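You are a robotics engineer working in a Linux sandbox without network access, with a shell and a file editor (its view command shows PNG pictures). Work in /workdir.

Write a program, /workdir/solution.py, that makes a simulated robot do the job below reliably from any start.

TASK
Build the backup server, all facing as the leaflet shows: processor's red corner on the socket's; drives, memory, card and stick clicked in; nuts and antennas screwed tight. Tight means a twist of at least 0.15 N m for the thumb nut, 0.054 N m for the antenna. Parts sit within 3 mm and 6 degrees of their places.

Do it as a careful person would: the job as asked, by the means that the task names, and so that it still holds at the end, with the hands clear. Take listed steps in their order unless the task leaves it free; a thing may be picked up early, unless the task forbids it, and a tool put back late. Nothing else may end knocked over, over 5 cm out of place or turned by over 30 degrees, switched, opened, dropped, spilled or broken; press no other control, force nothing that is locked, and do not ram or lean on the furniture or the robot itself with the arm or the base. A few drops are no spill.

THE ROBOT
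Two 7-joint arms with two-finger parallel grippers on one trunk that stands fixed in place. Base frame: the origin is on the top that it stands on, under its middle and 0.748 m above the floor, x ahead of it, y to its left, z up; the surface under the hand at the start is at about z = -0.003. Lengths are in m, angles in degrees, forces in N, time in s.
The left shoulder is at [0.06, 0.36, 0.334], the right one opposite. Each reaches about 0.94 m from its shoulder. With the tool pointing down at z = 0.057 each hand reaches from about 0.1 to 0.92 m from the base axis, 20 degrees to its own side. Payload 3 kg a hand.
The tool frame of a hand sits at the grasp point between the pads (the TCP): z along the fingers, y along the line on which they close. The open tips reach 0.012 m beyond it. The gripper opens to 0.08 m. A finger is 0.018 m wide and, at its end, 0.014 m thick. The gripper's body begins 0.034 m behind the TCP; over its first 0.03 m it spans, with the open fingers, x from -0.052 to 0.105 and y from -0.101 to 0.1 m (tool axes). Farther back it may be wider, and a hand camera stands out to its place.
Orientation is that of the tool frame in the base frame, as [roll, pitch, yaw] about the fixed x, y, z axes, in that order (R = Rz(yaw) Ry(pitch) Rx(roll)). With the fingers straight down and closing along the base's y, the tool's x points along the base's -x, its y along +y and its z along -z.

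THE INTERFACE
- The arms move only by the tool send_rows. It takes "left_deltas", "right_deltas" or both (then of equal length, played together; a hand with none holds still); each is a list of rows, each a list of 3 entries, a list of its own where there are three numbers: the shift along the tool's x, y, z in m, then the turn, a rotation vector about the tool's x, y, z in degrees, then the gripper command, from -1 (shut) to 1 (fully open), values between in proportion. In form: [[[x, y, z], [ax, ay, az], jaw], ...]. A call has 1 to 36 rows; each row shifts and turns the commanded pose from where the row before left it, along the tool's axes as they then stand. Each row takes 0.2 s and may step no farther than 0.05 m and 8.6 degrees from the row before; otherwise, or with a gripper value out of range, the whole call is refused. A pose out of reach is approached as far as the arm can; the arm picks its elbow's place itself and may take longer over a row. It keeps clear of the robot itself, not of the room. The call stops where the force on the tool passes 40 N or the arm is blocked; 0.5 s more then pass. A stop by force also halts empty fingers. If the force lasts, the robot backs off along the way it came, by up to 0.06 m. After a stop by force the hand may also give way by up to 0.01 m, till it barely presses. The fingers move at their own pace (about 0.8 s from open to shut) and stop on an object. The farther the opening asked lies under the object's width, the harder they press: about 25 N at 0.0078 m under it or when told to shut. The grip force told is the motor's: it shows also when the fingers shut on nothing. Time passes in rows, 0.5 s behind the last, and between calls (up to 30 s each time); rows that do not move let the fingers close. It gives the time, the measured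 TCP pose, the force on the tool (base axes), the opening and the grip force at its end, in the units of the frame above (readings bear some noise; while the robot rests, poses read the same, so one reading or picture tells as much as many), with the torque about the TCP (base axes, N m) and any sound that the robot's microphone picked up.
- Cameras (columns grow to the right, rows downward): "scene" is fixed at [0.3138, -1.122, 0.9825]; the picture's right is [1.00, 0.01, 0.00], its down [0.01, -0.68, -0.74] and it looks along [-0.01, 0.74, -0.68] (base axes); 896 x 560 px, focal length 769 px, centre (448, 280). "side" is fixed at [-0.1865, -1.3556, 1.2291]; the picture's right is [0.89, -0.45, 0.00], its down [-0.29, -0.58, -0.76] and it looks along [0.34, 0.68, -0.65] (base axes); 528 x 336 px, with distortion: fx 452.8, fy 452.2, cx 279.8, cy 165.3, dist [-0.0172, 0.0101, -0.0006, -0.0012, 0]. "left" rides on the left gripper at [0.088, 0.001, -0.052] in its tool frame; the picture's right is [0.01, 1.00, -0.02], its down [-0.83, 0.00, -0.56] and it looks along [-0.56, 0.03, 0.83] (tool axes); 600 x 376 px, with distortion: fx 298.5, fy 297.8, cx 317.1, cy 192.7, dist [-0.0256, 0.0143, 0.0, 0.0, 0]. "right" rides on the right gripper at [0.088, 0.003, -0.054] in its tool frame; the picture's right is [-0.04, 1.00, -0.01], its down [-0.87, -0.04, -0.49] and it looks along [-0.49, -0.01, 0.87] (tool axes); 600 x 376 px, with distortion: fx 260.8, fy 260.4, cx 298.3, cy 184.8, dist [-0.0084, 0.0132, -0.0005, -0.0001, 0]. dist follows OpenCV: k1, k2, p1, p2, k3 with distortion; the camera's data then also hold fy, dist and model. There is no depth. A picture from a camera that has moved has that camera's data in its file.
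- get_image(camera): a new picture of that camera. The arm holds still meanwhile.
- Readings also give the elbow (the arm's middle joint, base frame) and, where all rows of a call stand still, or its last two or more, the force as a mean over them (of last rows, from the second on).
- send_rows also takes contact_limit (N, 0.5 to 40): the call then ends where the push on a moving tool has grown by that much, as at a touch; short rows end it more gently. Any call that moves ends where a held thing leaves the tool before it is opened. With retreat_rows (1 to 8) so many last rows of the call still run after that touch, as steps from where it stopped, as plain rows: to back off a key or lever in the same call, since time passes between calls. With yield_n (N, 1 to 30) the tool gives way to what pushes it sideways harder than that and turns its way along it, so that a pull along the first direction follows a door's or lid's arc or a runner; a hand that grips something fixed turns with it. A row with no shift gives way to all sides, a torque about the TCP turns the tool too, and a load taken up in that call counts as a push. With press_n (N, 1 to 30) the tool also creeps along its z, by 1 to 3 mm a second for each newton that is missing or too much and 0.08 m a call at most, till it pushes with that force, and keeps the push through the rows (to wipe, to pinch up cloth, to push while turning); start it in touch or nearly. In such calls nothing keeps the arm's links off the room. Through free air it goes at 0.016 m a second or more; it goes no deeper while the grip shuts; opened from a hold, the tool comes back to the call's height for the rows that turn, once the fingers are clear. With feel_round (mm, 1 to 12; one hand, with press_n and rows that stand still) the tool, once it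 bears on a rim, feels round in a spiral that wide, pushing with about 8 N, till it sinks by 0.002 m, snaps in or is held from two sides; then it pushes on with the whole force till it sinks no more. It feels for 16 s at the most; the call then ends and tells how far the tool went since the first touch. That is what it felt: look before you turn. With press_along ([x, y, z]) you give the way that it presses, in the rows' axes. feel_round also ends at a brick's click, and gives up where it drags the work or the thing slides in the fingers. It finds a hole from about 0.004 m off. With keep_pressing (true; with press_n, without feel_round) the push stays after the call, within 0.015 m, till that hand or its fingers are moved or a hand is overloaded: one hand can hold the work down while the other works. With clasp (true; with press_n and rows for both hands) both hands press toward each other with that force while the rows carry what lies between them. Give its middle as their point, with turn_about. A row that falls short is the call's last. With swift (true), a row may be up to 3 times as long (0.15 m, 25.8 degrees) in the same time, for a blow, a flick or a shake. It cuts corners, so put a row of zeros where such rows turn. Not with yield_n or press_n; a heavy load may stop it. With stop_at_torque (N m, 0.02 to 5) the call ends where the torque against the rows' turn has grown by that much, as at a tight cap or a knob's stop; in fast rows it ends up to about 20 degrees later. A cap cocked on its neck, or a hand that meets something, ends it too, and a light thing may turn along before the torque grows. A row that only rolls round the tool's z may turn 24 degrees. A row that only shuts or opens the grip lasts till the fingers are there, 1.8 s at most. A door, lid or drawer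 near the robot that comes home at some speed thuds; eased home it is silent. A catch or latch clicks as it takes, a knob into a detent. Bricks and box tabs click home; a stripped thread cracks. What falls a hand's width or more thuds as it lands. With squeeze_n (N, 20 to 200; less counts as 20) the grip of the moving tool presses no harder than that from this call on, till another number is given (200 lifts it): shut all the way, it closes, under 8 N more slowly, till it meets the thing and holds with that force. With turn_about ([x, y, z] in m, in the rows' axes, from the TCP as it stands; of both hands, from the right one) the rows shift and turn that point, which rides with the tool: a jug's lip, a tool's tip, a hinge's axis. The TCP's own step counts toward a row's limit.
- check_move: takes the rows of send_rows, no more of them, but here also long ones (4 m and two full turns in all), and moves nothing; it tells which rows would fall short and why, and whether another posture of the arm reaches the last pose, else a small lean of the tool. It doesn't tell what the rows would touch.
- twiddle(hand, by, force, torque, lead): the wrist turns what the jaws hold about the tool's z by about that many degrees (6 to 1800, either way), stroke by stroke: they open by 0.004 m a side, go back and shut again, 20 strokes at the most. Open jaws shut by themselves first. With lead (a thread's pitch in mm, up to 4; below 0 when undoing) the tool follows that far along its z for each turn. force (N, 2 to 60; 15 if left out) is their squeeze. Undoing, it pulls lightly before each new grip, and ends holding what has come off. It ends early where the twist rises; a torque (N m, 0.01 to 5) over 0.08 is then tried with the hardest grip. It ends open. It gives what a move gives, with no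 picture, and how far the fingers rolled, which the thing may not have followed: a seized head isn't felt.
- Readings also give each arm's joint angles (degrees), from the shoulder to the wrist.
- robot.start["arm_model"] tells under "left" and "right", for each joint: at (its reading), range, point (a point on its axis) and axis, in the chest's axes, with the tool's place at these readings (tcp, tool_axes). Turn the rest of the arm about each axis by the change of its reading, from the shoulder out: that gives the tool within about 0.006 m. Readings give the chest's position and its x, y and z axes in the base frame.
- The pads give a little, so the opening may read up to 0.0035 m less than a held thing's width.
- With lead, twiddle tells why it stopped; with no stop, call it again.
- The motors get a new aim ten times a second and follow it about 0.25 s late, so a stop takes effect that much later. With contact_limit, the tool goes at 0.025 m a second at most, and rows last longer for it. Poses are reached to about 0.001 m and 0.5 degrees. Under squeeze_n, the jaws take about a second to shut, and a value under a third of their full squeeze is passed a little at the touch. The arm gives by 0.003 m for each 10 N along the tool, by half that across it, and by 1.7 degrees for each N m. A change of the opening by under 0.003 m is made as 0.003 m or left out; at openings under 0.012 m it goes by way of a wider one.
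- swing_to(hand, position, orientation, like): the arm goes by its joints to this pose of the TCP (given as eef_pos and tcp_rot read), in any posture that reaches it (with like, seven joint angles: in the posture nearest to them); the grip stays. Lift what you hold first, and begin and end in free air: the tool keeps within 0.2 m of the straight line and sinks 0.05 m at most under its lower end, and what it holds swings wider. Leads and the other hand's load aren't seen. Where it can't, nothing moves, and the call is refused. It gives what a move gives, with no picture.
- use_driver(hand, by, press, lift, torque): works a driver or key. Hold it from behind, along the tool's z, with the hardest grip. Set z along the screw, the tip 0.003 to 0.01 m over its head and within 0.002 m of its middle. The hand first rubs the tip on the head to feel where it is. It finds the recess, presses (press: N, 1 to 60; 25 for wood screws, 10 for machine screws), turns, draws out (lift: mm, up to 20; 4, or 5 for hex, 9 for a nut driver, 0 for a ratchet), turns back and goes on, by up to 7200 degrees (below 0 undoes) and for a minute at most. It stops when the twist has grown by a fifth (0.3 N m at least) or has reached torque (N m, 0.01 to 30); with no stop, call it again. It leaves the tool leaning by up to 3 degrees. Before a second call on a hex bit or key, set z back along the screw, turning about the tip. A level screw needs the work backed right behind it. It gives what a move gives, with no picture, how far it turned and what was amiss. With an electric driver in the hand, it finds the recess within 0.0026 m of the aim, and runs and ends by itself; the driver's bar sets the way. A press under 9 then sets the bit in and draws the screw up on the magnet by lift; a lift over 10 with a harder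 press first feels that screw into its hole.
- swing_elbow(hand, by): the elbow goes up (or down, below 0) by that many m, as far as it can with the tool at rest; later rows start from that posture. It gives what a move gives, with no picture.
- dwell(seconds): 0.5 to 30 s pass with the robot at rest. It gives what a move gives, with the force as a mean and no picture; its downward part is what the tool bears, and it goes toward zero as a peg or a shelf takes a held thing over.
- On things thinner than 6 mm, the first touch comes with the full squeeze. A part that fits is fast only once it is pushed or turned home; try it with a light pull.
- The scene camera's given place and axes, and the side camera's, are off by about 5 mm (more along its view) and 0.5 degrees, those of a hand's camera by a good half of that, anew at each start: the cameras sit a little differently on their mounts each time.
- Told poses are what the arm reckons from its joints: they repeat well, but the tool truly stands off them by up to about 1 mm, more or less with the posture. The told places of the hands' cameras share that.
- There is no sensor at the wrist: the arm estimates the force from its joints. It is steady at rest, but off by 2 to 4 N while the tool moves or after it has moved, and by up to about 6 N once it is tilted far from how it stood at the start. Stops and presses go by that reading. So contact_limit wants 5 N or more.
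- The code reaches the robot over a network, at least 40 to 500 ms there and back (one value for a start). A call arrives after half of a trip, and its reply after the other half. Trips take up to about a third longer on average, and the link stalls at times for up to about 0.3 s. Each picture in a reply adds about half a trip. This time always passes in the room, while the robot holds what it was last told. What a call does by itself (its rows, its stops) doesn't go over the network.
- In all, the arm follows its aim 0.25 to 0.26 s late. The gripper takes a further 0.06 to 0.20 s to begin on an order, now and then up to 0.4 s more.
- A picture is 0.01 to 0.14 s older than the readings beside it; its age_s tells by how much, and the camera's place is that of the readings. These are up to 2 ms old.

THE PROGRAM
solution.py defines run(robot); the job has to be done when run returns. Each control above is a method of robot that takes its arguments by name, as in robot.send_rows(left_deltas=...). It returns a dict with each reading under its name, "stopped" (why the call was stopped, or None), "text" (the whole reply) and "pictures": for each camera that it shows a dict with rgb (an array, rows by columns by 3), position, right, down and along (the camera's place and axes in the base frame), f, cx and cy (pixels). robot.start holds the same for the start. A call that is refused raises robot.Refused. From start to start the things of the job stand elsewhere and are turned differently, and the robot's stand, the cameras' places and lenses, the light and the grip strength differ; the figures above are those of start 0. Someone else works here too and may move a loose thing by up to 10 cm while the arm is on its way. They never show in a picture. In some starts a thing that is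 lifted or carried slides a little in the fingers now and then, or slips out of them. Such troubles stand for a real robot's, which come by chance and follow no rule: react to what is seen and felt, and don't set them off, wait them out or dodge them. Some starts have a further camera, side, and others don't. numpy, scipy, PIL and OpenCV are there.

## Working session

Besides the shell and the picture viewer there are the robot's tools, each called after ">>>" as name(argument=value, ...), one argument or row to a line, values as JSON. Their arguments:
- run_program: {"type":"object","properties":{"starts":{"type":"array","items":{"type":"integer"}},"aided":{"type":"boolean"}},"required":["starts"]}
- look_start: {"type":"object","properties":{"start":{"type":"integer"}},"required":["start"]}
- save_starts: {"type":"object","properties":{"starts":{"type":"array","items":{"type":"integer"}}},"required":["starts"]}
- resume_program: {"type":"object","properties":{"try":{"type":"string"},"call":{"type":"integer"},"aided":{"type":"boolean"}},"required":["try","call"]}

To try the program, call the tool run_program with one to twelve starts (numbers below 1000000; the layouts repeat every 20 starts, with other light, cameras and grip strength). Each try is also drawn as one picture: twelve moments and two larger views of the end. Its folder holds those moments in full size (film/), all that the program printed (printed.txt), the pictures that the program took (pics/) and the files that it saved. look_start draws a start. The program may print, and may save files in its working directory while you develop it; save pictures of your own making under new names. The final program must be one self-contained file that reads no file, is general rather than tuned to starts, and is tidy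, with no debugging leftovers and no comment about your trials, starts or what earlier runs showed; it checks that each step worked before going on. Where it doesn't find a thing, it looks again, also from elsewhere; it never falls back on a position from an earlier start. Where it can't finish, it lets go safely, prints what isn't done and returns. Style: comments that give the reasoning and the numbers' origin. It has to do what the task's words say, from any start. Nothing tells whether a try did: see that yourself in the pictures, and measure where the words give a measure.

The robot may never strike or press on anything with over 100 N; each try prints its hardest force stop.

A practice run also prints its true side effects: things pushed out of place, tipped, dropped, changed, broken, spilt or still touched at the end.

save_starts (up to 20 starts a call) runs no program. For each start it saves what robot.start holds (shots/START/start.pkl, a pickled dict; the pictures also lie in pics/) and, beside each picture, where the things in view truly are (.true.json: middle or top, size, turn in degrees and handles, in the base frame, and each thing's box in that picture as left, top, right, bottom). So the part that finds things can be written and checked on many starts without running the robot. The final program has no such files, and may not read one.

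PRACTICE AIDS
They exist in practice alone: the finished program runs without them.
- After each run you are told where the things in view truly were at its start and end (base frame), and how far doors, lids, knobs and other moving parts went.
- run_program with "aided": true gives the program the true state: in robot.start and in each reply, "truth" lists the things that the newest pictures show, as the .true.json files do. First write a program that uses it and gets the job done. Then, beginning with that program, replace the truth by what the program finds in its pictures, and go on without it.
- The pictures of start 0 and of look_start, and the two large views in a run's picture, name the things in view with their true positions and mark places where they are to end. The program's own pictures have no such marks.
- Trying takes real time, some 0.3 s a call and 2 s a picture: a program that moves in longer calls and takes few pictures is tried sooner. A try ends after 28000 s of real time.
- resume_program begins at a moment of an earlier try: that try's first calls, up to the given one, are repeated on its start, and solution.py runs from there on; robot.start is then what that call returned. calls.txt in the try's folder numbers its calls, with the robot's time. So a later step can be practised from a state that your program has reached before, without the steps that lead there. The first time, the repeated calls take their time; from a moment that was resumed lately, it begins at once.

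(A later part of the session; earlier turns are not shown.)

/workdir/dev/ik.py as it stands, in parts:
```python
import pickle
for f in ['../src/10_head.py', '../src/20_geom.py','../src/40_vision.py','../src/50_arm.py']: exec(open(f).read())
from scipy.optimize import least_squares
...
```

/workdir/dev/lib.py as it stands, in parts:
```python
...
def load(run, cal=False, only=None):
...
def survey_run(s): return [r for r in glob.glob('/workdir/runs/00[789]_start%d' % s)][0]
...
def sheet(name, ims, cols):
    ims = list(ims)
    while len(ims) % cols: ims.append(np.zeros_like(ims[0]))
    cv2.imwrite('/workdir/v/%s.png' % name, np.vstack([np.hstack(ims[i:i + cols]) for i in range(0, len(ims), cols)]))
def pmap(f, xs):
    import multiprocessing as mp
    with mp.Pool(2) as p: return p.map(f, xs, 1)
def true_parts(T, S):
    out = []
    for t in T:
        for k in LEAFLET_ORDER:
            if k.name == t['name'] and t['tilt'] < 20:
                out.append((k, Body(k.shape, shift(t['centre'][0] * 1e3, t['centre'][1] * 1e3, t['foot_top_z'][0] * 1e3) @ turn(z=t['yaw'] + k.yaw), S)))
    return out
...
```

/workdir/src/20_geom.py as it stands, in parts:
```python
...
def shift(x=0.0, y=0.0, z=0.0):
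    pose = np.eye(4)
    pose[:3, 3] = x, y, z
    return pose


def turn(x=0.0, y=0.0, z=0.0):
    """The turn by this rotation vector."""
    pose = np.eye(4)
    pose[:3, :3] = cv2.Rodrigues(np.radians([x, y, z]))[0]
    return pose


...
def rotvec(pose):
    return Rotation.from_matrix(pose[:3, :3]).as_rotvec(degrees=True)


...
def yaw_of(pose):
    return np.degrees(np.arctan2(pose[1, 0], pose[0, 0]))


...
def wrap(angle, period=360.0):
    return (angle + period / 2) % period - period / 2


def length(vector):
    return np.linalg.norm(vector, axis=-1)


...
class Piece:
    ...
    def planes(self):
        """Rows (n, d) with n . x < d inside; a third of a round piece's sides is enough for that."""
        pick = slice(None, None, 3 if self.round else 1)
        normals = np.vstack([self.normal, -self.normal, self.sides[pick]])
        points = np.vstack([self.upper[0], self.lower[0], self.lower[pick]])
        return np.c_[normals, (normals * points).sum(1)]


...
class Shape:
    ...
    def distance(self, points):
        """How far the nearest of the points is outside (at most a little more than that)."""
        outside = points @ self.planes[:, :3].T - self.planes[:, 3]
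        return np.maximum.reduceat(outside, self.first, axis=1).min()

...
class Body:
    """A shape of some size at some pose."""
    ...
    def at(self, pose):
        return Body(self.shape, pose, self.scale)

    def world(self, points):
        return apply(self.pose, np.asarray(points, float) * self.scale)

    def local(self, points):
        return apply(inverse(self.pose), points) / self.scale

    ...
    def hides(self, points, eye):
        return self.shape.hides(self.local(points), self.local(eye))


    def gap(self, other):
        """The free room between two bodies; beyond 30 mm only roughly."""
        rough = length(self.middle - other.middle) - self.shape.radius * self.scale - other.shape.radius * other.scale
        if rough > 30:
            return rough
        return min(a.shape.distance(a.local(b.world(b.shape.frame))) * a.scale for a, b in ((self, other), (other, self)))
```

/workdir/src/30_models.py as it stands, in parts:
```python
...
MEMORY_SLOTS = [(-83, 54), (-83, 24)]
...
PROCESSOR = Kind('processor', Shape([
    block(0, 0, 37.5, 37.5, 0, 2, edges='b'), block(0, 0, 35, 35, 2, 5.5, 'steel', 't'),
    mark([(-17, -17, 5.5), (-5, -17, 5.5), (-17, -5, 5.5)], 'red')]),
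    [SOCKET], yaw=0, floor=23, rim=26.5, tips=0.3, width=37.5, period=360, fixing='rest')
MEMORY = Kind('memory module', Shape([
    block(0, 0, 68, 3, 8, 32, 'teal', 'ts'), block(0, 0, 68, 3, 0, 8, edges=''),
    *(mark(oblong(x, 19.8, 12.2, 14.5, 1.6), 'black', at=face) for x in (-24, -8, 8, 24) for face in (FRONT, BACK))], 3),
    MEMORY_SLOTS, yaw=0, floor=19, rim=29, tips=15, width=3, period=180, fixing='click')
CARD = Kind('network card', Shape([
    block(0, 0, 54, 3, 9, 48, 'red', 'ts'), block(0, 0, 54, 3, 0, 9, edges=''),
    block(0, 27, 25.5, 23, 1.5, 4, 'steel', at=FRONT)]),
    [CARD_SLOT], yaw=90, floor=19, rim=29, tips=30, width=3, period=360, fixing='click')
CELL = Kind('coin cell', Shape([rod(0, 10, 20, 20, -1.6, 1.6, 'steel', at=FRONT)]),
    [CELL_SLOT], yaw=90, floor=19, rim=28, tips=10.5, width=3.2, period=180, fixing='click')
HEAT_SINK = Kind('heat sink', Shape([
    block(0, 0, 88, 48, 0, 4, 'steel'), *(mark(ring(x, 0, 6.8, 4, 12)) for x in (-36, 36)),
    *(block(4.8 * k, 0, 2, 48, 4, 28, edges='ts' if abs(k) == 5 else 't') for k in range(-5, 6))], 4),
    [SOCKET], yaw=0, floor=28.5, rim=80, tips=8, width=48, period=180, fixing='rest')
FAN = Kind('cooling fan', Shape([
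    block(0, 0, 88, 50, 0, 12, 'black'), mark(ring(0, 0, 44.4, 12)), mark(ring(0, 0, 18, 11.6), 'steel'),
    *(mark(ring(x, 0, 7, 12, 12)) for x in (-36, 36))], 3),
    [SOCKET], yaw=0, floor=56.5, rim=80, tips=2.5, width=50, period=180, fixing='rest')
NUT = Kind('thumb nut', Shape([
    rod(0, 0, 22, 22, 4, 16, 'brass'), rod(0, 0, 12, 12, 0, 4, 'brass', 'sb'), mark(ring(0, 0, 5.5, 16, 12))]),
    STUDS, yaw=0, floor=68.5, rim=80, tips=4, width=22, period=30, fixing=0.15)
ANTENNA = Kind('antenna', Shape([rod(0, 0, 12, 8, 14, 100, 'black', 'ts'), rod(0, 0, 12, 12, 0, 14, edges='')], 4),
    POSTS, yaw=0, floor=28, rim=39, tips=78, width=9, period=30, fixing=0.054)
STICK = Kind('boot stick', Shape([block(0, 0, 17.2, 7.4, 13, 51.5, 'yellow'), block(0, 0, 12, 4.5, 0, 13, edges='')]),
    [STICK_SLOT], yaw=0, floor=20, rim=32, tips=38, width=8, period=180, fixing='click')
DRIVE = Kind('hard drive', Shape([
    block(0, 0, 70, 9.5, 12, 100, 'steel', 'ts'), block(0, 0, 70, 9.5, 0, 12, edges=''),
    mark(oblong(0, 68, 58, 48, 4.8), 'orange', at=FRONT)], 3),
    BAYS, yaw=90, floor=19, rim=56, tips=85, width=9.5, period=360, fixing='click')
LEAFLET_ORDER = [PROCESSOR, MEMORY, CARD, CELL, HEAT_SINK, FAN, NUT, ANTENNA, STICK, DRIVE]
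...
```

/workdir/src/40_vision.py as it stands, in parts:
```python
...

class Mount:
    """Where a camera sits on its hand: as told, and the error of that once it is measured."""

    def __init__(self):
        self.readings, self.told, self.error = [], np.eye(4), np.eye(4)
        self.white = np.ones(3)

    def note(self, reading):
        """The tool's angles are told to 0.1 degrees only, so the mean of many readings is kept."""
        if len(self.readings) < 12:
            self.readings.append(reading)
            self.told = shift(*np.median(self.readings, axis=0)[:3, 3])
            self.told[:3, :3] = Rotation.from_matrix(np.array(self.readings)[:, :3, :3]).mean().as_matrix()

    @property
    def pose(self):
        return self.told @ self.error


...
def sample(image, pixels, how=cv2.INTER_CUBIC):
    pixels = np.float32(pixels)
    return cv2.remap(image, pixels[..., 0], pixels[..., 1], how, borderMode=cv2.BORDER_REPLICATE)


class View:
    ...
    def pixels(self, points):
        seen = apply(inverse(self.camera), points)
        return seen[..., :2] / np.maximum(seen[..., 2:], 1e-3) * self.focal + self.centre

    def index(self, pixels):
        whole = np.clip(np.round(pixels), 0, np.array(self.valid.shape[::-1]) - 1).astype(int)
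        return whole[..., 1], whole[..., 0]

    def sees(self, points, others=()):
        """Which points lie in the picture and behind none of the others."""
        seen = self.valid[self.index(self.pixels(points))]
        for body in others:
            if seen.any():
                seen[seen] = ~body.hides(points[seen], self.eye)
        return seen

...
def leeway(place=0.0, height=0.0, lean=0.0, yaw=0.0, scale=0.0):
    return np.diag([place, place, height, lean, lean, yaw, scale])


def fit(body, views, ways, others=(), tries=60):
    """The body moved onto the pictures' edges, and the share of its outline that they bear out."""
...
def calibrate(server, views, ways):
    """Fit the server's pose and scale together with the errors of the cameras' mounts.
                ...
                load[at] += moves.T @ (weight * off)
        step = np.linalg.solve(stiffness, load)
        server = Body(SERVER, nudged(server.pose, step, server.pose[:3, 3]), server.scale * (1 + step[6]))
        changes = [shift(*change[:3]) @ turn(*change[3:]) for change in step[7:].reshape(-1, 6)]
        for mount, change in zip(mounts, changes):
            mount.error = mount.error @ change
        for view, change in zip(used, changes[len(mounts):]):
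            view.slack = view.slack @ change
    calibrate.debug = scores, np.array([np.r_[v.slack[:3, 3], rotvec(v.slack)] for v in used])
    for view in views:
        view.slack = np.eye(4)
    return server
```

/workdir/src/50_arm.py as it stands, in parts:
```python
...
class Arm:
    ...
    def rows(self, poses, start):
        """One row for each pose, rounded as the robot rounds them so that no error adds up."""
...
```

```bash
cd /workdir/dev && cat > t.py <<'E'
import pickle, numpy as np, cv2
np.set_printoptions(precision=2,suppress=True,linewidth=200)
R=pickle.load(open('../v/col.pk','rb')); s=np.array([r[0] for r in R]); h=np.array([r[1] for r in R]); n=np.array([r[2] for r in R]); c=np.array([r[3:] for r in R])
for i in range(20):
  for hh in ('left','right'):
    m=(s==i)&(h==hh); c[m]/=np.median(c[m&(n=='ref slot')],0)
hsv=cv2.cvtColor(np.float32(c)[None],cv2.COLOR_RGB2HSV)[0]; hsv[:,0]=(hsv[:,0]+60)%360-60
for k in sorted(set(n)):
    m=n==k; print('%-22s'%k,'%6d'%m.sum(),'H',np.percentile(hsv[m,0],[3,15,50,85,97]).round(),'S',np.percentile(hsv[m,1],[3,15,50,85,97]),'V',np.percentile(hsv[m,2],[3,15,50,85,97]))
for k in ('mat','processor steel','coin cell steel','thumb nut brass','hard drive steel'):
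    print(k,np.array([np.median(hsv[(n==k)&(s==i)&(h=='left'),1]) for i in range(20)]))
E
python3 t.py; cat > t2.py <<'E'
exec(open('lib.py').read())
ims=[]
for s in range(0,20,2):
    views,mounts,T=load(survey_run(s),cal=True); B=load.server; P=true_parts(T,B.scale)
    b=[b for k,b in P if k is CELL][0]
    for v in views[2:9]:
        im=cv2.getRectSubPix(v.rgb[:,:,::-1].copy(),(60,44),tuple(np.clip(v.pixels(b.middle),0,[599,375]).tolist()))
        ims.append(cv2.resize((255*(im/255)**.6).astype(np.uint8),None,fx=3,fy=3,interpolation=cv2.INTER_CUBIC)[::-1,::-1])
sheet('a',ims,7)
E
python3 t2.py
```

```text
antenna black            4166 H [ -2.  23.  35.  45. 235.] S [0.06 0.21 0.44 0.66 0.81] V [0.05 0.07 0.14 0.31 0.54]
boot stick yellow        1922 H [38. 42. 47. 52. 56.] S [0.55 0.67 0.81 0.93 0.99] V [0.49 0.65 0.86 1.08 1.22]
coin cell steel          2800 H [ -3.  29.  37.  43. 244.] S [0.02 0.06 0.25 0.46 0.65] V [0.34 0.47 0.65 0.89 1.17]
cooling fan black        2117 H [-29.  26.  43. 242. 274.] S [0.03 0.08 0.21 0.54 0.74] V [0.04 0.07 0.17 0.35 0.53]
hard drive orange         891 H [ 4. 10. 17. 23. 27.] S [0.63 0.8  0.92 0.98 1.  ] V [0.09 0.24 0.46 0.67 0.83]
hard drive steel         8924 H [  8.  28.  40. 219. 246.] S [0.02 0.05 0.18 0.6  0.89] V [0.17 0.29 0.45 0.7  1.03]
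heat sink steel          1521 H [ 30.  35.  41. 223. 235.] S [0.02 0.05 0.21 0.35 0.43] V [0.47 0.55 0.69 0.91 1.22]
mat                       489 H [29. 34. 39. 44. 48.] S [0.23 0.3  0.37 0.48 0.68] V [0.39 0.56 0.74 0.95 1.08]
memory module black      2779 H [ 45. 136. 182. 197. 215.] S [0.11 0.23 0.51 0.78 0.9 ] V [0.03 0.06 0.11 0.22 0.31]
memory module teal       4628 H [ 58. 131. 177. 189. 195.] S [0.16 0.26 0.46 0.68 0.8 ] V [0.16 0.3  0.55 0.78 0.94]
network card red         1992 H [-6. -1.  8. 19. 27.] S [0.43 0.57 0.75 0.88 0.97] V [0.34 0.44 0.64 0.86 1.02]
network card steel        556 H [-2.  4. 14. 25. 35.] S [0.2  0.33 0.55 0.72 0.84] V [0.3  0.41 0.62 0.88 1.06]
pcb                      2427 H [125. 131. 139. 147. 157.] S [0.17 0.53 0.69 0.82 0.92] V [0.1  0.17 0.26 0.35 0.63]
processor red            1132 H [-9. -5.  5. 11. 18.] S [0.19 0.31 0.54 0.75 0.85] V [0.58 0.65 0.76 0.9  1.04]
processor steel          2696 H [-12.  16.  49. 225. 265.] S [0.01 0.02 0.07 0.37 0.8 ] V [0.3  0.43 0.65 0.87 1.29]
ref cage                 5585 H [-41.  67. 230. 261. 286.] S [0.02 0.05 0.1  0.17 0.23] V [0.08 0.11 0.16 0.25 0.37]
ref finger               1920 H [ 24.  51. 210. 226. 249.] S [0.02 0.04 0.08 0.22 0.49] V [0.35 0.62 0.89 1.12 1.31]
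ref slot                 7678 H [-46.   4. 134. 245. 284.] S [0.   0.   0.01 0.02 0.03] V [0.82 0.92 1.   1.08 1.15]
thumb nut brass          6168 H [29. 34. 39. 45. 48.] S [0.52 0.67 0.82 0.93 0.99] V [0.45 0.54 0.68 0.88 1.37]
mat [0.34 0.31 0.35 0.4  0.3  0.36 0.33 0.46 0.45 0.48 0.4  0.34 0.39 0.42 0.33 0.29 0.39 0.33 0.39 0.41]
processor steel [0.08 0.06 0.06 0.03 0.05 0.04 0.09 0.06 0.06 0.08 0.06 0.07 0.06 0.08 0.1  0.04 0.04 0.05 0.05 0.04]
coin cell steel [0.23 0.17 0.3  0.25 0.24 0.24 0.19 0.32 0.2  0.35 0.23 0.5  0.26 0.24 0.28 0.23 0.3  0.2  0.26 0.2 ]
thumb nut brass [0.82 0.81 0.77 0.84 0.81 0.87 0.91 0.92 0.89 0.79 0.85 0.93 0.81 0.8  0.9  0.85 0.79 0.85 0.72 0.81]
hard drive steel [0.42 0.38 0.46 0.51 0.31 0.35 0.46 0.48 0.48 0.55 0.26 0.43 0.41 0.57 0.4  0.4  0.45 0.39 0.47 0.41]
```

View /workdir/v/a.png

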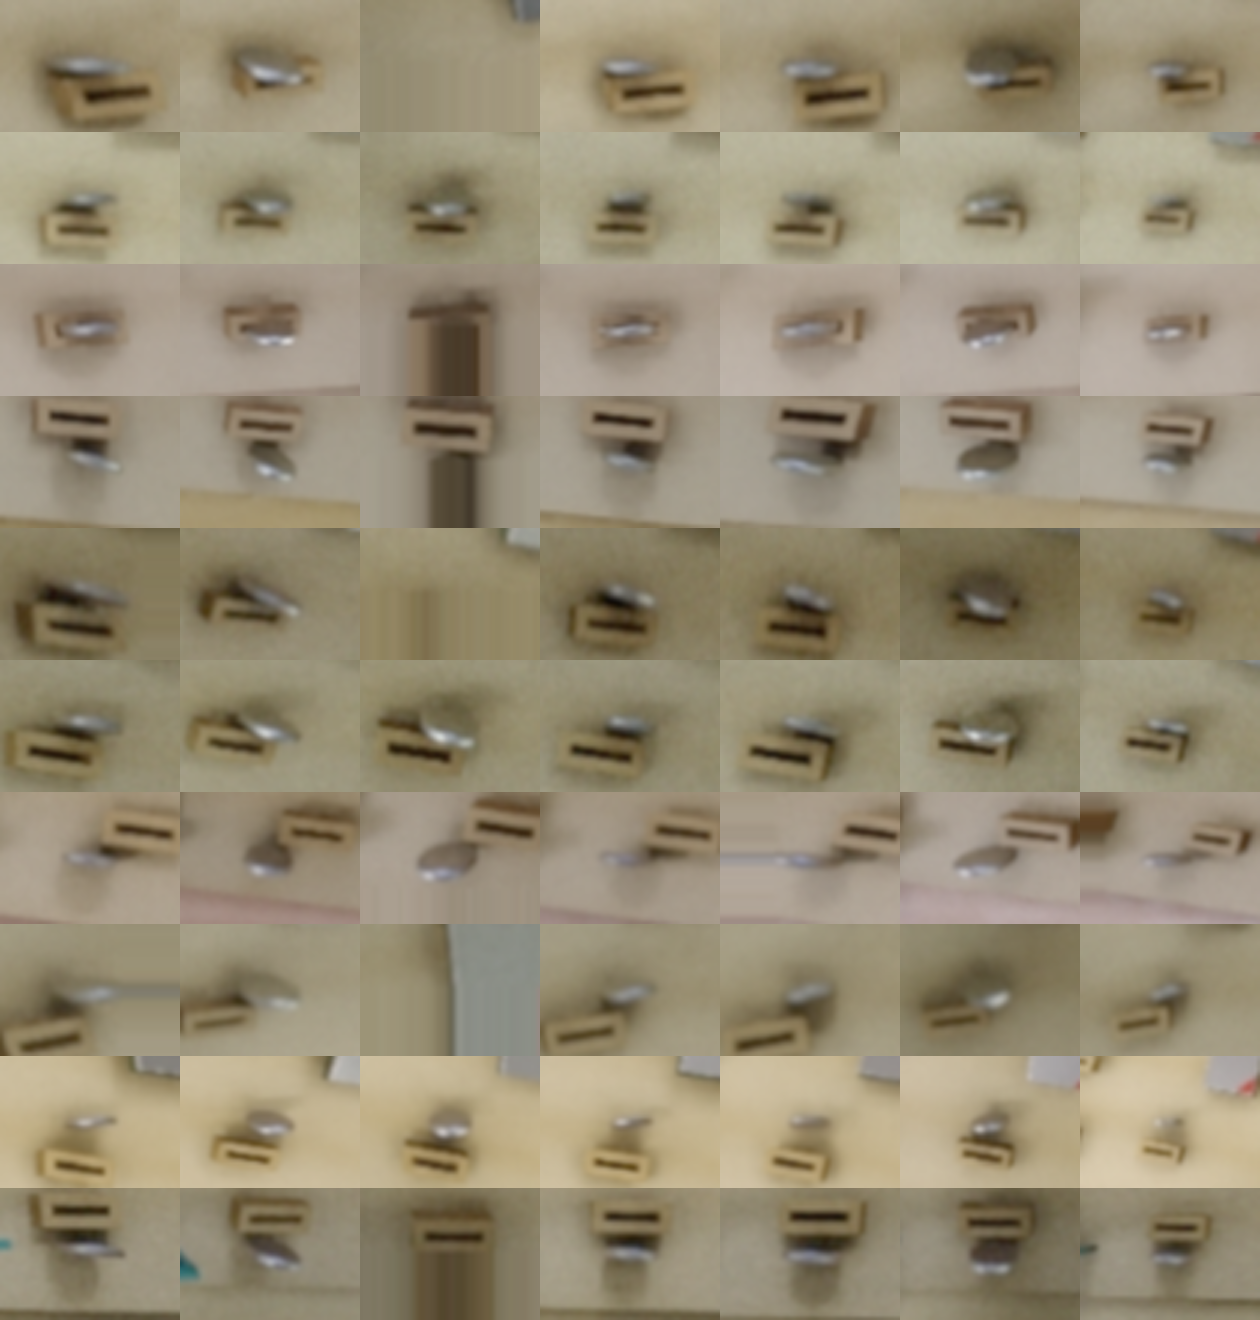

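```bash
cd /workdir && python3 - <<'E'
import re
p='src/20_geom.py'; s=open(p).read()
s=s.replace('''        """How far the nearest of the points is outside (at most a little more than that)."""
        outside = points @ self.planes[:, :3].T - self.planes[:, 3]
        return np.maximum.reduceat(outside, self.first, axis=1).min()''','''        """How far each point is outside; beside an edge it is somewhat farther than that."""
        outside = points @ self.planes[:, :3].T - self.planes[:, 3]
        return np.maximum.reduceat(outside, self.first, axis=-1).min(-1)''')
s=s.replace('''self.local(eye))


    def gap''','''self.local(eye))

    def distance(self, points):
        return self.shape.distance(self.local(points)) * self.scale

    def gap''')
s=s.replace('''        return min(a.shape.distance(a.local(b.world(b.shape.frame))) * a.scale for a, b in ((self, other), (other, self)))''','''        return min(a.distance(b.world(b.shape.frame)).min() for a, b in ((self, other), (other, self)))''')
open(p,'w').write(s)
p='src/40_vision.py'; s=open(p).read()
s=s.replace('''    def sees(self, points''','''    def tint(self, colour):
        """How well each pixel has that colour, from 0 to 1."""
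        hue, strength, light = cv2.split(cv2.cvtColor(self.rgb / np.float32(self.mount.white), cv2.COLOR_RGB2HSV))
        if colour == 'black':
            return ramp(light, 0.42, 0.2)
        if colour == 'steel':       # it mirrors the room: bluish from above, never as warm as the mats
            return ramp(strength * np.where(abs(hue - 235) < 35, 0.3, 1), 0.32, 0.05) * ramp(light, 0.2, 0.35)
        middle, spread, least = HUES[colour]
        return (ramp(abs(wrap(hue - middle)), spread + 8, spread) * ramp(strength, least - 0.15, least + 0.1)
                * ramp(light, 0.05, 0.15))

    def sees(self, points''')
s=s.replace('''class Mount:''','''# Hue, its spread and the least saturation of the kit's colours, with the memory slots as white.
HUES = {'green': (138, 20, 0.35), 'teal': (178, 20, 0.35), 'red': (0, 12, 0.5), 'orange': (17, 9, 0.75),
        'brass': (40, 10, 0.72), 'yellow': (50, 8, 0.7)}


def ramp(value, zero, one):
    return np.clip((value - zero) / (one - zero), 0, 1)


class Mount:''')
s=s.replace("    calibrate.debug = scores, np.array([np.r_[v.slack[:3, 3], rotvec(v.slack)] for v in used])\n","")
open(p,'w').write(s)
E
cat > src/45_find.py <<'E'


# ---------------------------------------------------------------------------------------------
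# Finding things
# ---------------------------------------------------------------------------------------------

WORK_AREA = (40, 680, -640, 640)        # x and y; the arms reach no farther with the fingers down


def level(area, step, z):
    x, y = np.meshgrid(np.arange(area[0], area[1] + 1, step), np.arange(area[2], area[3] + 1, step))
    return np.dstack([x, y, np.full(x.shape, float(z))])


def guesses(body, colour, depth, views, area, step, count):
    """Likely places of the body (shifted level and turned about the vertical), the best first.

    A point on the body has its colour from all sides; a point in the air beside it only from some.
    So the pictures are laid over each other in the plane `depth` under its top, and that map is
    searched for the body's cross-section.
    """
    height = body.world(body.shape.corners)[:, 2].max() - depth
    grid = level(area, step, height)
    total, seen = 0, 0.3
    for view in views:
        pixels = view.pixels(grid)
        valid = view.valid[view.index(pixels)]
        total, seen = total + valid * sample(np.float32(view.tint(colour)), pixels, cv2.INTER_LINEAR), seen + valid
    agreed = np.float32(total / seen)
    half = step * int((body.shape.radius + 14) / step)
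    outside = body.distance(level((-half, half) * 2, step, height))
    inner, rim = ramp(outside, step / 2, -step / 2), (outside > step) & (outside < 4 * step)
    pattern = np.float32(inner / inner.sum() - rim / rim.sum())
    best, best_yaw = np.zeros(agreed.shape), np.zeros(agreed.shape)
    for yaw in np.arange(0, 180, np.degrees(step / body.shape.radius)):
        spin = cv2.getRotationMatrix2D((half / step, half / step), -yaw, 1)
        match = cv2.filter2D(agreed ** 2, -1, cv2.warpAffine(pattern, spin, pattern.shape))
        best, best_yaw = np.maximum(best, match), np.where(match > best, yaw, best_yaw)
    peaks = np.flatnonzero((best == cv2.dilate(best, np.ones((9, 9)))) & (best > 0.08))
    return [(body.at(shift(*grid.reshape(-1, 3)[i, :2]) @ turn(z=best_yaw.flat[i]) @ body.pose), best.flat[i])
            for i in peaks[np.argsort(-best.flat[peaks])][:count]]


def balance(server, views):
    """Take the tops of the memory slots as each camera's white."""
    spots = server.world([(x + dx, y + dy, 29.2) for x, y in MEMORY_SLOTS for dx in range(-30, 31, 10) for dy in (-4, 4)])
    for mount in {view.mount for view in views}:
        colours = [view.rgb[view.index(view.pixels(spots[view.sees(spots, [server])]))]
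                   for view in views if view.mount is mount]
        mount.white = np.median(np.vstack(colours), axis=0)
E
cat > dev/t_find.py <<'E'
exec(open('lib.py').read())
CUE={PROCESSOR:('steel',.5),MEMORY:('teal',1.5),CARD:('red',2),CELL:('steel',1.5),HEAT_SINK:('steel',1),FAN:('black',1),NUT:('brass',2),ANTENNA:('black',15),STICK:('yellow',4),DRIVE:('steel',1)}
def one(s):
    views,mounts,T=load(survey_run(s),cal=True); B=load.server; P=true_parts(T,B.scale); vs=views[2:9]+views[14:21]; balance(B,views[2:]); out={}
    for k in LEAFLET_ORDER:
        t0=time.time(); G=[]
        for fl in ((17,) if k is PROCESSOR else (0,8)):
            G+=guesses(Body(k.shape,shift(z=B.pose[2,3]+fl*B.scale),B.scale),*CUE[k],vs,WORK_AREA,2,30)
        G=sorted([g for g in G if B.distance(g[0].pose[:3,3]*[1,1,0]+[0,0,5])>5],key=lambda g:-g[1])[:16]; t1=time.time(); rows=[]
        for b,c in G:
            f,sc=fit(b,vs,leeway(1.5,1,.1,np.degrees(1.5/k.shape.radius)),[B],20)
            d=[(length(f.middle-t.middle),abs(wrap(yaw_of(f.pose)-yaw_of(t.pose),90 if k is PROCESSOR else 180))*(not k.round)) for kk,t in P if kk is k]
            rows.append((c,sc,*min(d),np.argmin([x[0] for x in d]),*f.middle))
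        out[k.name]=np.array(rows),len(d),t1-t0,time.time()-t1
    return out
if __name__=='__main__':
    R=pmap(one,range(20)); pickle.dump(R,open('../v/find.pk','wb'))
    for k in LEAFLET_ORDER:
        tr=[];fa=[];miss=[]
        for s,r in enumerate(R):
            a,n,t1,t2=r[k.name]
            for i in range(n):
                m=np.flatnonzero((a[:,4]==i)&(a[:,2]<4)&(a[:,3]<15))
                if len(m): tr.append((s,m[0],*a[m[0],:4]))
                else: miss.append(s)
            f=a[a[:,2]>15]
            if len(f): fa.append((s,*f[(f[:,0]*f[:,1]**2).argmax()][[0,1,5,6]]))
        tr=np.array(tr); fa=np.array(fa).reshape(-1,5)
        print(k.name,'miss',miss,'rank',tr[:,1].max(),'c',np.percentile(tr[:,2],[0,10,50]),'e',np.percentile(tr[:,3],[0,10,50]),'err',tr[:,4:].max(0),'t %.1f %.1f'%(t1,t2))
        print('    false',*fa[np.argsort(-fa[:,1]*fa[:,2]**2)][:3])
E
cd dev; time python3 t_find.py
```

```text
processor miss [] rank 0.0 c [0.71 0.73 0.78] e [0.51 0.52 0.58] err [2.07 1.51] t 0.5 0.4
    false [  3.     0.46   0.47 352.98 353.81] [ 16.     0.45   0.43 401.14 324.93] [ 12.     0.46   0.41 408.02 494.96]
memory module miss [] rank 3.0 c [0.28 0.39 0.61] e [0.52 0.55 0.65] err [3.35 0.64] t 1.4 0.3
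    false [  5.     0.25   0.36 635.05 186.84] [ 19.     0.22   0.35 652.69 207.26] [  4.     0.25   0.3  625.15 467.89]
network card miss [3, 7, 17] rank 2.0 c [0.12 0.44 0.6 ] e [0.37 0.4  0.45] err [3.83 1.04] t 1.3 0.1
    false [  7.     0.26   0.47 615.19 135.21] [  5.     0.29   0.39 573.29  31.49] [  12.      0.3     0.36  529.49 -630.21]
coin cell miss [0, 1, 2, 3, 4, 5, 7, 8, 9, 10, 11, 14, 15, 16, 18, 19] rank 13.0 c [0.47 0.49 0.53] e [0.52 0.52 0.53] err [1.67 3.18] t 0.7 0.3
    false [  13.      0.51    0.57  629.34 -241.54] [  4.     0.56   0.52 662.04 455.7 ] [  19.      0.56    0.52  605.48 -236.73]
heat sink miss [3, 5, 6] rank 9.0 c [0.36 0.43 0.55] e [0.61 0.66 0.72] err [3.23 0.62] t 2.3 1.4
    false [  6.     0.45   0.57 392.93 415.93] [  4.     0.5    0.52 353.23 344.16] [  3.     0.56   0.5  356.24 318.29]
cooling fan miss [1] rank 5.0 c [0.31 0.36 0.52] e [0.64 0.64 0.69] err [1.66 0.68] t 2.1 0.5
    false [   1.      0.44    0.45  555.1  -172.89] [  5.     0.35   0.49 117.08 284.46] [  14.      0.39    0.43  559.22 -197.66]
thumb nut miss [18, 18] rank 4.0 c [0.39 0.47 0.57] e [0.54 0.6  0.65] err [1.46 0.  ] t 0.8 0.3
    false [ 19.     0.56   0.45 545.7  149.89] [  10.      0.44    0.37  590.13 -457.62] [  15.      0.21    0.53  662.09 -513.07]
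antenna miss [9, 17] rank 8.0 c [0.44 0.48 0.57] e [0.66 0.67 0.75] err [3.79 0.  ] t 2.0 0.2
    false [  16.      0.6     0.82  431.29 -413.29] [  14.      0.61    0.75  465.26 -438.32] [   1.      0.59    0.74  462.34 -401.72]
boot stick miss [] rank 14.0 c [0.28 0.49 0.66] e [0.41 0.52 0.57] err [2.7  2.91] t 1.0 0.2
    false [  13.      0.44    0.32  618.75 -490.99] [  11.      0.43    0.32  676.95 -444.19] [   5.      0.37    0.34  511.41 -547.3 ]
hard drive miss [] rank 3.0 c [0.49 0.62 0.71] e [0.45 0.53 0.62] err [1.66 0.7 ] t 1.4 0.5
    false [   7.      0.4     0.39  590.66 -138.85] [  13.      0.47    0.35  569.1  -535.53] [   8.      0.42    0.37  532.93 -513.32]
real	3m5.203s
user	5m58.593s
sys	0m8.792s
```

```bash
cd /workdir/dev && cat > t.py <<'E'
exec(open('lib.py').read())
R=pickle.load(open('../v/find.pk','rb'))
for n,ss in (('network card',(3,7,17)),('cooling fan',(1,)),('thumb nut',(18,)),('antenna',(9,))):
    for s in ss: print(n,s); print(R[s][n][0][:3])
ims=[]
for s,k in ((3,CARD),(7,CARD),(17,CARD),(1,FAN),(18,NUT)):
    views,mounts,T=load(survey_run(s),cal=True); B=load.server; P=true_parts(T,B.scale); balance(B,views[2:])
    b=[b for kk,b in P if kk is k][0]; print(s,b.middle)
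    for v in (views[14:21] if k is CARD else views[2:9]):
        im=cv2.getRectSubPix(v.rgb[:,:,::-1].copy(),(90,66),tuple(np.clip(v.pixels(b.middle),0,[599,375]).tolist()))
        ims.append(cv2.resize((255*(im/255)**.6).astype(np.uint8),None,fx=2,fy=2,interpolation=cv2.INTER_CUBIC)[::-1,::-1])
    p=b.world([0,0,k.shape.high[2]-2]) if k is CARD else b.world([7,0,16] if k is NUT else [33,15,12])
    print(*[cv2.cvtColor(np.float32(v.rgb[v.index(v.pixels(p))]/v.mount.white)[None,None],cv2.COLOR_RGB2HSV)[0,0] for v in (views[14:21] if k is CARD else views[2:9])])
sheet('a',ims,7)
E
python3 t.py
```

```text
network card 3
[[   0.15    0.42    5.57    0.87    0.    244.67 -410.42   17.06]
 [   0.09    0.52    4.3     0.07    0.    247.07 -409.28   21.81]]
network card 7
[[   0.26    0.47  640.04   27.7     0.    615.19  135.21   20.06]
 [   0.25    0.47  632.92   28.87    0.    608.37  131.46   29.12]
 [   0.18    0.38    5.98    2.66    0.    235.98 -378.61   23.09]]
network card 17
[[   0.56    0.4     4.43    0.58    0.    286.93 -492.66   26.38]
 [   0.54    0.39    4.71    0.54    0.    286.44 -492.65   24.95]
 [   0.29    0.3   499.49   23.06    0.    569.8   -83.27   28.5 ]]
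cooling fan 1
[[   0.44    0.45  484.53    4.65    0.    555.1  -172.89   10.02]
 [   0.43    0.19  690.44    4.11    0.    134.97 -307.6     3.21]
 [   0.43    0.29  339.29   20.68    0.    569.5   -18.79   13.92]]
thumb nut 18
[[   0.43    0.31  602.92    0.      1.    618.03 -452.89   -0.81]
 [   0.38    0.36  627.1     0.      1.    591.44 -487.8    -2.17]
 [   0.38    0.2   740.07    0.      1.    656.14 -585.07   -1.7 ]]
antenna 9
[[   0.59    0.28  392.93    0.      0.    652.14   70.29   53.62]
 [   0.59    0.72   10.03    0.      0.    417.71 -246.54   44.77]
 [   0.57    0.72   79.74    0.      0.    426.56 -324.8    45.07]]
3 [ 242.8  -409.     22.11]
[12.21  0.68  0.9 ] [21.53  0.69  0.94] [24.18  0.6   0.96] [18.71  0.45  1.02] [20.91  0.43  0.99] [21.82  0.42  1.09] [28.72  0.41  1.11]
7 [ 232.7  -377.91   28.04]
[11.17  0.86  0.69] [14.76  0.94  0.62] [18.19  0.64  0.71] [17.42  0.46  0.67] [17.84  0.56  0.6 ] [29.36  0.39  0.8 ] [31.29  0.49  0.71]
17 [ 282.81 -492.08   27.9 ]
[350.61   0.64   0.96] [357.84   0.57   0.96] [359.47   0.54   1.14] [357.72   0.38   0.9 ] [20.75  0.53  0.75] [8.12 0.36 1.22] [25.09  0.28  0.72]
1 [459.   302.    13.18]
[250.49   0.09   0.38] [230.78   0.11   0.26] [229.51   0.08   0.33] [234.56   0.1    0.53] [253.51   0.09   0.3 ] [247.13   0.08   0.27] [258.39   0.14   0.3 ]
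18 [462.   156.     7.77]
[35.69  0.73  0.57] [33.78  0.76  0.48] [37.44  0.73  0.56] [41.51  0.54  1.33] [40.09  0.53  1.29] [37.95  0.73  0.65] [38.28  0.69  0.7 ]
```

View /workdir/v/a.png

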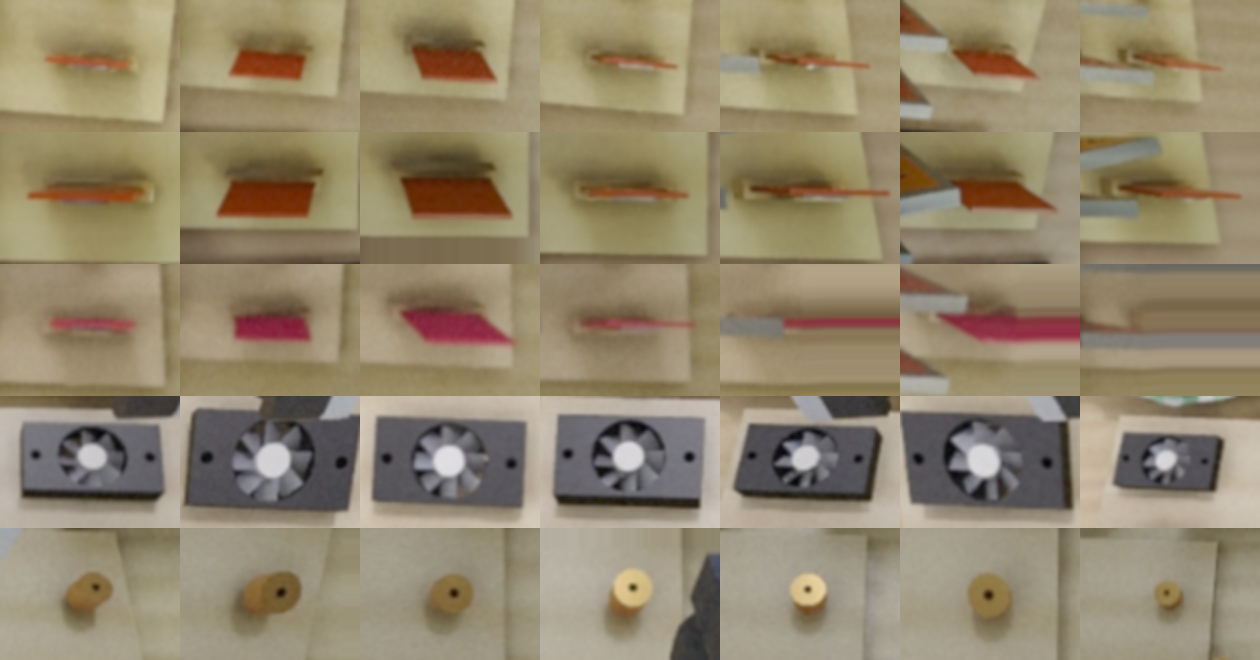

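```bash
cd /workdir && python3 - <<'E'
import re
p='src/40_vision.py'; s=open(p).read()
a=s.index('    def tint(self'); b=s.index('    def sees(self')
s=s[:a]+'''    def tint(self, points, colour):
        """How much of that colour the picture has at the points: 0 for white."""
        shade = np.log((self.rgb + 8) / (self.mount.white + 8)) @ COLOURS[colour]       # 8: the dark's grain
        return sample(np.float32(shade), self.pixels(points), cv2.INTER_LINEAR)

'''+s[b:]
a=s.index('# Hue, its'); b=s.index('def ramp')
s=s[:a]+'''# Hues drift by some 20 degrees, so a colour is only a direction among the logarithms of R, G and B.
COLOURS = {'red': (1, -1, 0), 'teal': (-1, 0.7, 0.3), 'green': (-0.7, 1, -0.3), 'yellow': (0.3, 0.7, -1),
           'steel': (-1.2, -0.8, 2), 'black': (-0.3, -0.3, 0)}


'''+s[b:]
open(p,'w').write(s)
p='src/45_find.py'; s=open(p).read()
a=s.index('def guesses'); b=s.index('def balance')
s=s[:a]+'''def overlay(views, grid, colour):
    """How much of the colour the pictures agree on at the grid's points; 0 where fewer than two see."""
    valid = np.array([view.valid[view.index(view.pixels(grid))] for view in views])
    tints = np.array([view.tint(grid, colour) for view in views])
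    count = np.maximum(valid.sum(0), 1)
    mean = (valid * tints).sum(0) / count
    return np.float32(mean - 0.7 * np.sqrt((valid * (tints - mean) ** 2).sum(0) / count)), count > 1


def ground(views, area, step, z):
    """How surely there is bare table or mat round each place; both are warmer than trays and paper."""
    cold, seen = overlay(views, level(area, step, z), 'steel')
    return ramp(cv2.GaussianBlur(np.float32(seen & (cold < -0.3) & (cold > -2)), (0, 0), 35 / step), 0.2, 0.55)


def guesses(body, colour, depths, views, area, step, count, weight=1.0):
    """Likely places of the body (shifted level and turned about the vertical), the best first.

    A point on the body has its colour from all sides; a point in the air beside it only from some.
    So the pictures are laid over each other in planes some `depths` under its top, and these maps
    are searched for cross-sections that stand out to all four sides.
    """
    top = body.world(body.shape.corners)[:, 2].max()
    half = step * int((body.shape.radius + 14) / step)
    yaws = np.arange(0, 180, np.degrees(step / length(body.world(body.shape.corners)[:, :2]).max()))
    match = np.zeros((len(yaws), 2, *level(area, step, 0).shape[:2]), np.float32)
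    for depth in depths:
        agreed, seen = overlay(views, level(area, step, top - depth), colour)
        weight = weight * cv2.erode(np.uint8(seen), np.ones((7, 7)))
        around = level((-half, half) * 2, step, top - depth)
        outside = body.distance(around)
        inner, rim = ramp(outside, step / 2, -step / 2), (outside > step) & (outside < 4 * step)
        for j, side in enumerate((rim & (around[..., 1] >= 0), rim & (around[..., 1] <= 0))):
            pattern = np.float32(inner / inner.sum() - side / side.sum()) / len(depths)
            for i, yaw in enumerate(yaws):
                spin = cv2.getRotationMatrix2D((half / step, half / step), -yaw, 1)
                match[i, j] += cv2.filter2D(agreed, -1, cv2.warpAffine(pattern, spin, pattern.shape))
    match = match.min(1) * weight
    best, places = match.max(0), level(area, step, 0).reshape(-1, 3)
    peaks = np.flatnonzero((best == cv2.dilate(best, np.ones((9, 9)))) & (best > 0.05))
    return [(body.at(shift(*places[i]) @ turn(z=yaws[match.reshape(len(yaws), -1)[:, i].argmax()]) @ body.pose), best.flat[i])
            for i in peaks[np.argsort(-best.flat[peaks])][:count]]


'''+s[b:]
open(p,'w').write(s)
p='dev/t_find.py'; s=open(p).read()
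s=re.sub(r'CUE=.*',"CUE={PROCESSOR:('steel',[.5]),MEMORY:('teal',[1.5]),CARD:('red',[3]),CELL:('steel',[1.5]),HEAT_SINK:('steel',[24.5]),FAN:('black',[1]),NUT:('yellow',[2]),ANTENNA:('black',[8,60]),STICK:('yellow',[4]),DRIVE:('steel',[1])}",s,1)
s=s.replace("WORK_AREA,2,30)","WORK_AREA,2,30,W)").replace("out={}","out={}; W=ground(vs,WORK_AREA,2,B.pose[2,3]+4)").replace('a[:,2]<4','a[:,2]<7').replace('[:16]','[:12]')
open(p,'w').write(s)
E
cd dev; time python3 t_find.py
```

```text
processor miss [2, 6, 19] rank 7.0 c [0.5  0.53 0.67] e [0.51 0.52 0.56] err [2.07 1.59] t 0.8 0.3
    false [ 16.     0.57   0.47 473.75 275.65] [ 11.     0.49   0.49 342.05 257.01] [  3.     0.56   0.45 435.74 310.24]
memory module miss [] rank 3.0 c [0.45 0.51 0.64] e [0.51 0.55 0.63] err [6.96 0.63] t 2.2 0.3
    false [  7.     0.55   0.55 283.77 363.56] [   6.      0.22    0.38  500.82 -403.25] [   3.      0.24    0.36  540.43 -148.26]
network card miss [] rank 1.0 c [0.4  0.41 0.5 ] e [0.37 0.39 0.44] err [6.57 2.64] t 2.0 0.3
    false [   1.      0.26    0.4   238.77 -303.56] [  6.     0.3    0.37 262.95 414.54] [  10.      0.31    0.35  218.02 -312.86]<stdin>:67: DeprecationWarning: 'count' is passed as positional argument
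Traceback (most recent call last):
  File "/workdir/dev/t_find.py", line 29, in <module>
    print(k.name,'miss',miss,'rank',tr[:,1].max(),'c',np.percentile(tr[:,2],[0,10,50]),'e',np.percentile(tr[:,3],[0,10,50]),'err',tr[:,4:].max(0),'t %.1f %.1f'%(t1,t2))
                                    ~~^^^^^
IndexError: too many indices for array: array is 1-dimensional, but 2 were indexed

real	3m59.900s
user	7m41.141s
sys	0m12.481s
```

```bash
cd /workdir/dev && cat > rep_find.py <<'E'
exec(open('lib.py').read())
R=pickle.load(open('../v/find.pk','rb'))
for k in LEAFLET_ORDER:
    if k.name not in R[0]: continue
    tr=[];fa=[];miss=[]
    for s,r in enumerate(R):
        a,n,t1,t2=r[k.name]; a=a.reshape(-1,8)
        for i in range(n):
            m=np.flatnonzero((a[:,4]==i)&(a[:,2]<8)&(a[:,3]<15))
            if len(m): tr.append((s,m[0],*a[m[0],:4]))
            else: miss.append(s)
        f=a[a[:,2]>15]
        if len(f): fa.append((s,*f[(f[:,0]*f[:,1]**2).argmax()][[0,1,5,6]]))
    tr=np.array(tr or [[0]*6]); fa=np.array(fa).reshape(-1,5)
    print(k.name,'miss',miss,'rank',tr[:,1].max(),'c',np.percentile(tr[:,2],[0,10,50]),'e',np.percentile(tr[:,3],[0,10,50]),'err',tr[:,4:].max(0),'t %.1f %.1f'%(t1,t2))
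    print('    false',*fa[np.argsort(-fa[:,1]*fa[:,2]**2)][:3])
E
python3 rep_find.py | tail -14; cat > t.py <<'E'
exec(open('lib.py').read())
ims=[]
for s in (2,6,14):
    views,mounts,T=load(survey_run(s),cal=True); B=load.server; P=true_parts(T,B.scale); balance(B,views[2:]); vs=views[2:9]+views[14:21]
    b=[b for kk,b in P if kk is CELL][0]; p=b.world([0,0,18.5]); print(p, B.pose[2,3])
    a,seen=overlay(vs,level(WORK_AREA,2,p[2]),'steel'); im=cv2.cvtColor(np.uint8(np.clip(200+a*120,0,255)*seen),cv2.COLOR_GRAY2BGR); cv2.circle(im,(int((p[0]-40)/2),int((p[1]+640)/2)),12,(0,0,255))
    W=ground(vs,WORK_AREA,2,B.pose[2,3]+4); im[...,0]=np.where(W<.5,255,im[...,0]); ims.append(cv2.resize(im[::-1],None,fx=1.4,fy=1.4))
sheet('a',ims,3)
E
python3 t.py
```

```text
coin cell miss [0, 1, 2, 3, 4, 5, 6, 7, 8, 9, 10, 11, 12, 13, 14, 15, 16, 17, 18, 19] rank 0 c [0. 0. 0.] e [0. 0. 0.] err [0 0] t 0.9 0.2
    false [  3.     0.92   0.55 292.54 324.37] [ 11.     1.28   0.46 198.68 241.57] [  1.     0.94   0.51 222.42 300.74]
heat sink miss [] rank 11.0 c [0.48 0.53 0.65] e [0.66 0.69 0.75] err [1.2  0.62] t 4.0 0.7
    false [ 16.     0.85   0.31 482.34 301.12] [  7.     1.     0.27 496.98 364.49] [ 10.     0.77   0.31 499.55 305.82]
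cooling fan miss [] rank 6.0 c [0.35 0.44 0.53] e [0.64 0.65 0.7 ] err [1.66 0.69] t 3.8 0.6
    false [  7.     0.54   0.31 627.86  36.52] [ 13.     0.39   0.35 222.34 238.64] [  18.      0.38    0.32  568.19 -166.15]
thumb nut miss [] rank 4.0 c [0.41 0.52 0.7 ] e [0.34 0.59 0.64] err [6.08 0.  ] t 1.0 0.2
    false [ 19.     0.64   0.45 545.69 149.86] [  14.      0.55    0.39  323.65 -481.78] [  11.      0.5     0.34  308.06 -458.73]
antenna miss [] rank 3.0 c [0.5  0.54 0.67] e [0.6  0.66 0.74] err [7.74 0.  ] t 1.7 0.2
    false [  16.      0.7     0.82  431.29 -413.3 ] [   1.      0.75    0.74  462.34 -401.72] [   3.      0.7     0.77  458.56 -384.34]
boot stick miss [] rank 1.0 c [0.59 0.63 0.82] e [0.32 0.41 0.54] err [7.77 5.6 ] t 0.9 0.2
    false [  3.     0.43   0.42 576.43 105.91] [ 14.     0.46   0.37 542.5  -84.79] [ 16.     0.38   0.4  558.41 -66.89]
hard drive miss [] rank 9.0 c [0.58 0.77 0.93] e [0.45 0.53 0.62] err [1.66 0.7 ] t 1.6 0.4
    false [   8.      0.98    0.34  357.03 -406.8 ] [   2.      0.84    0.35  331.57 -287.38] [   6.      0.95    0.29  247.04 -591.45]
[286.   266.    23.75] -2.076119157171904
[235.   314.    24.99] -2.127146603518535
[201.   141.    24.76] -0.7716776670025045
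```

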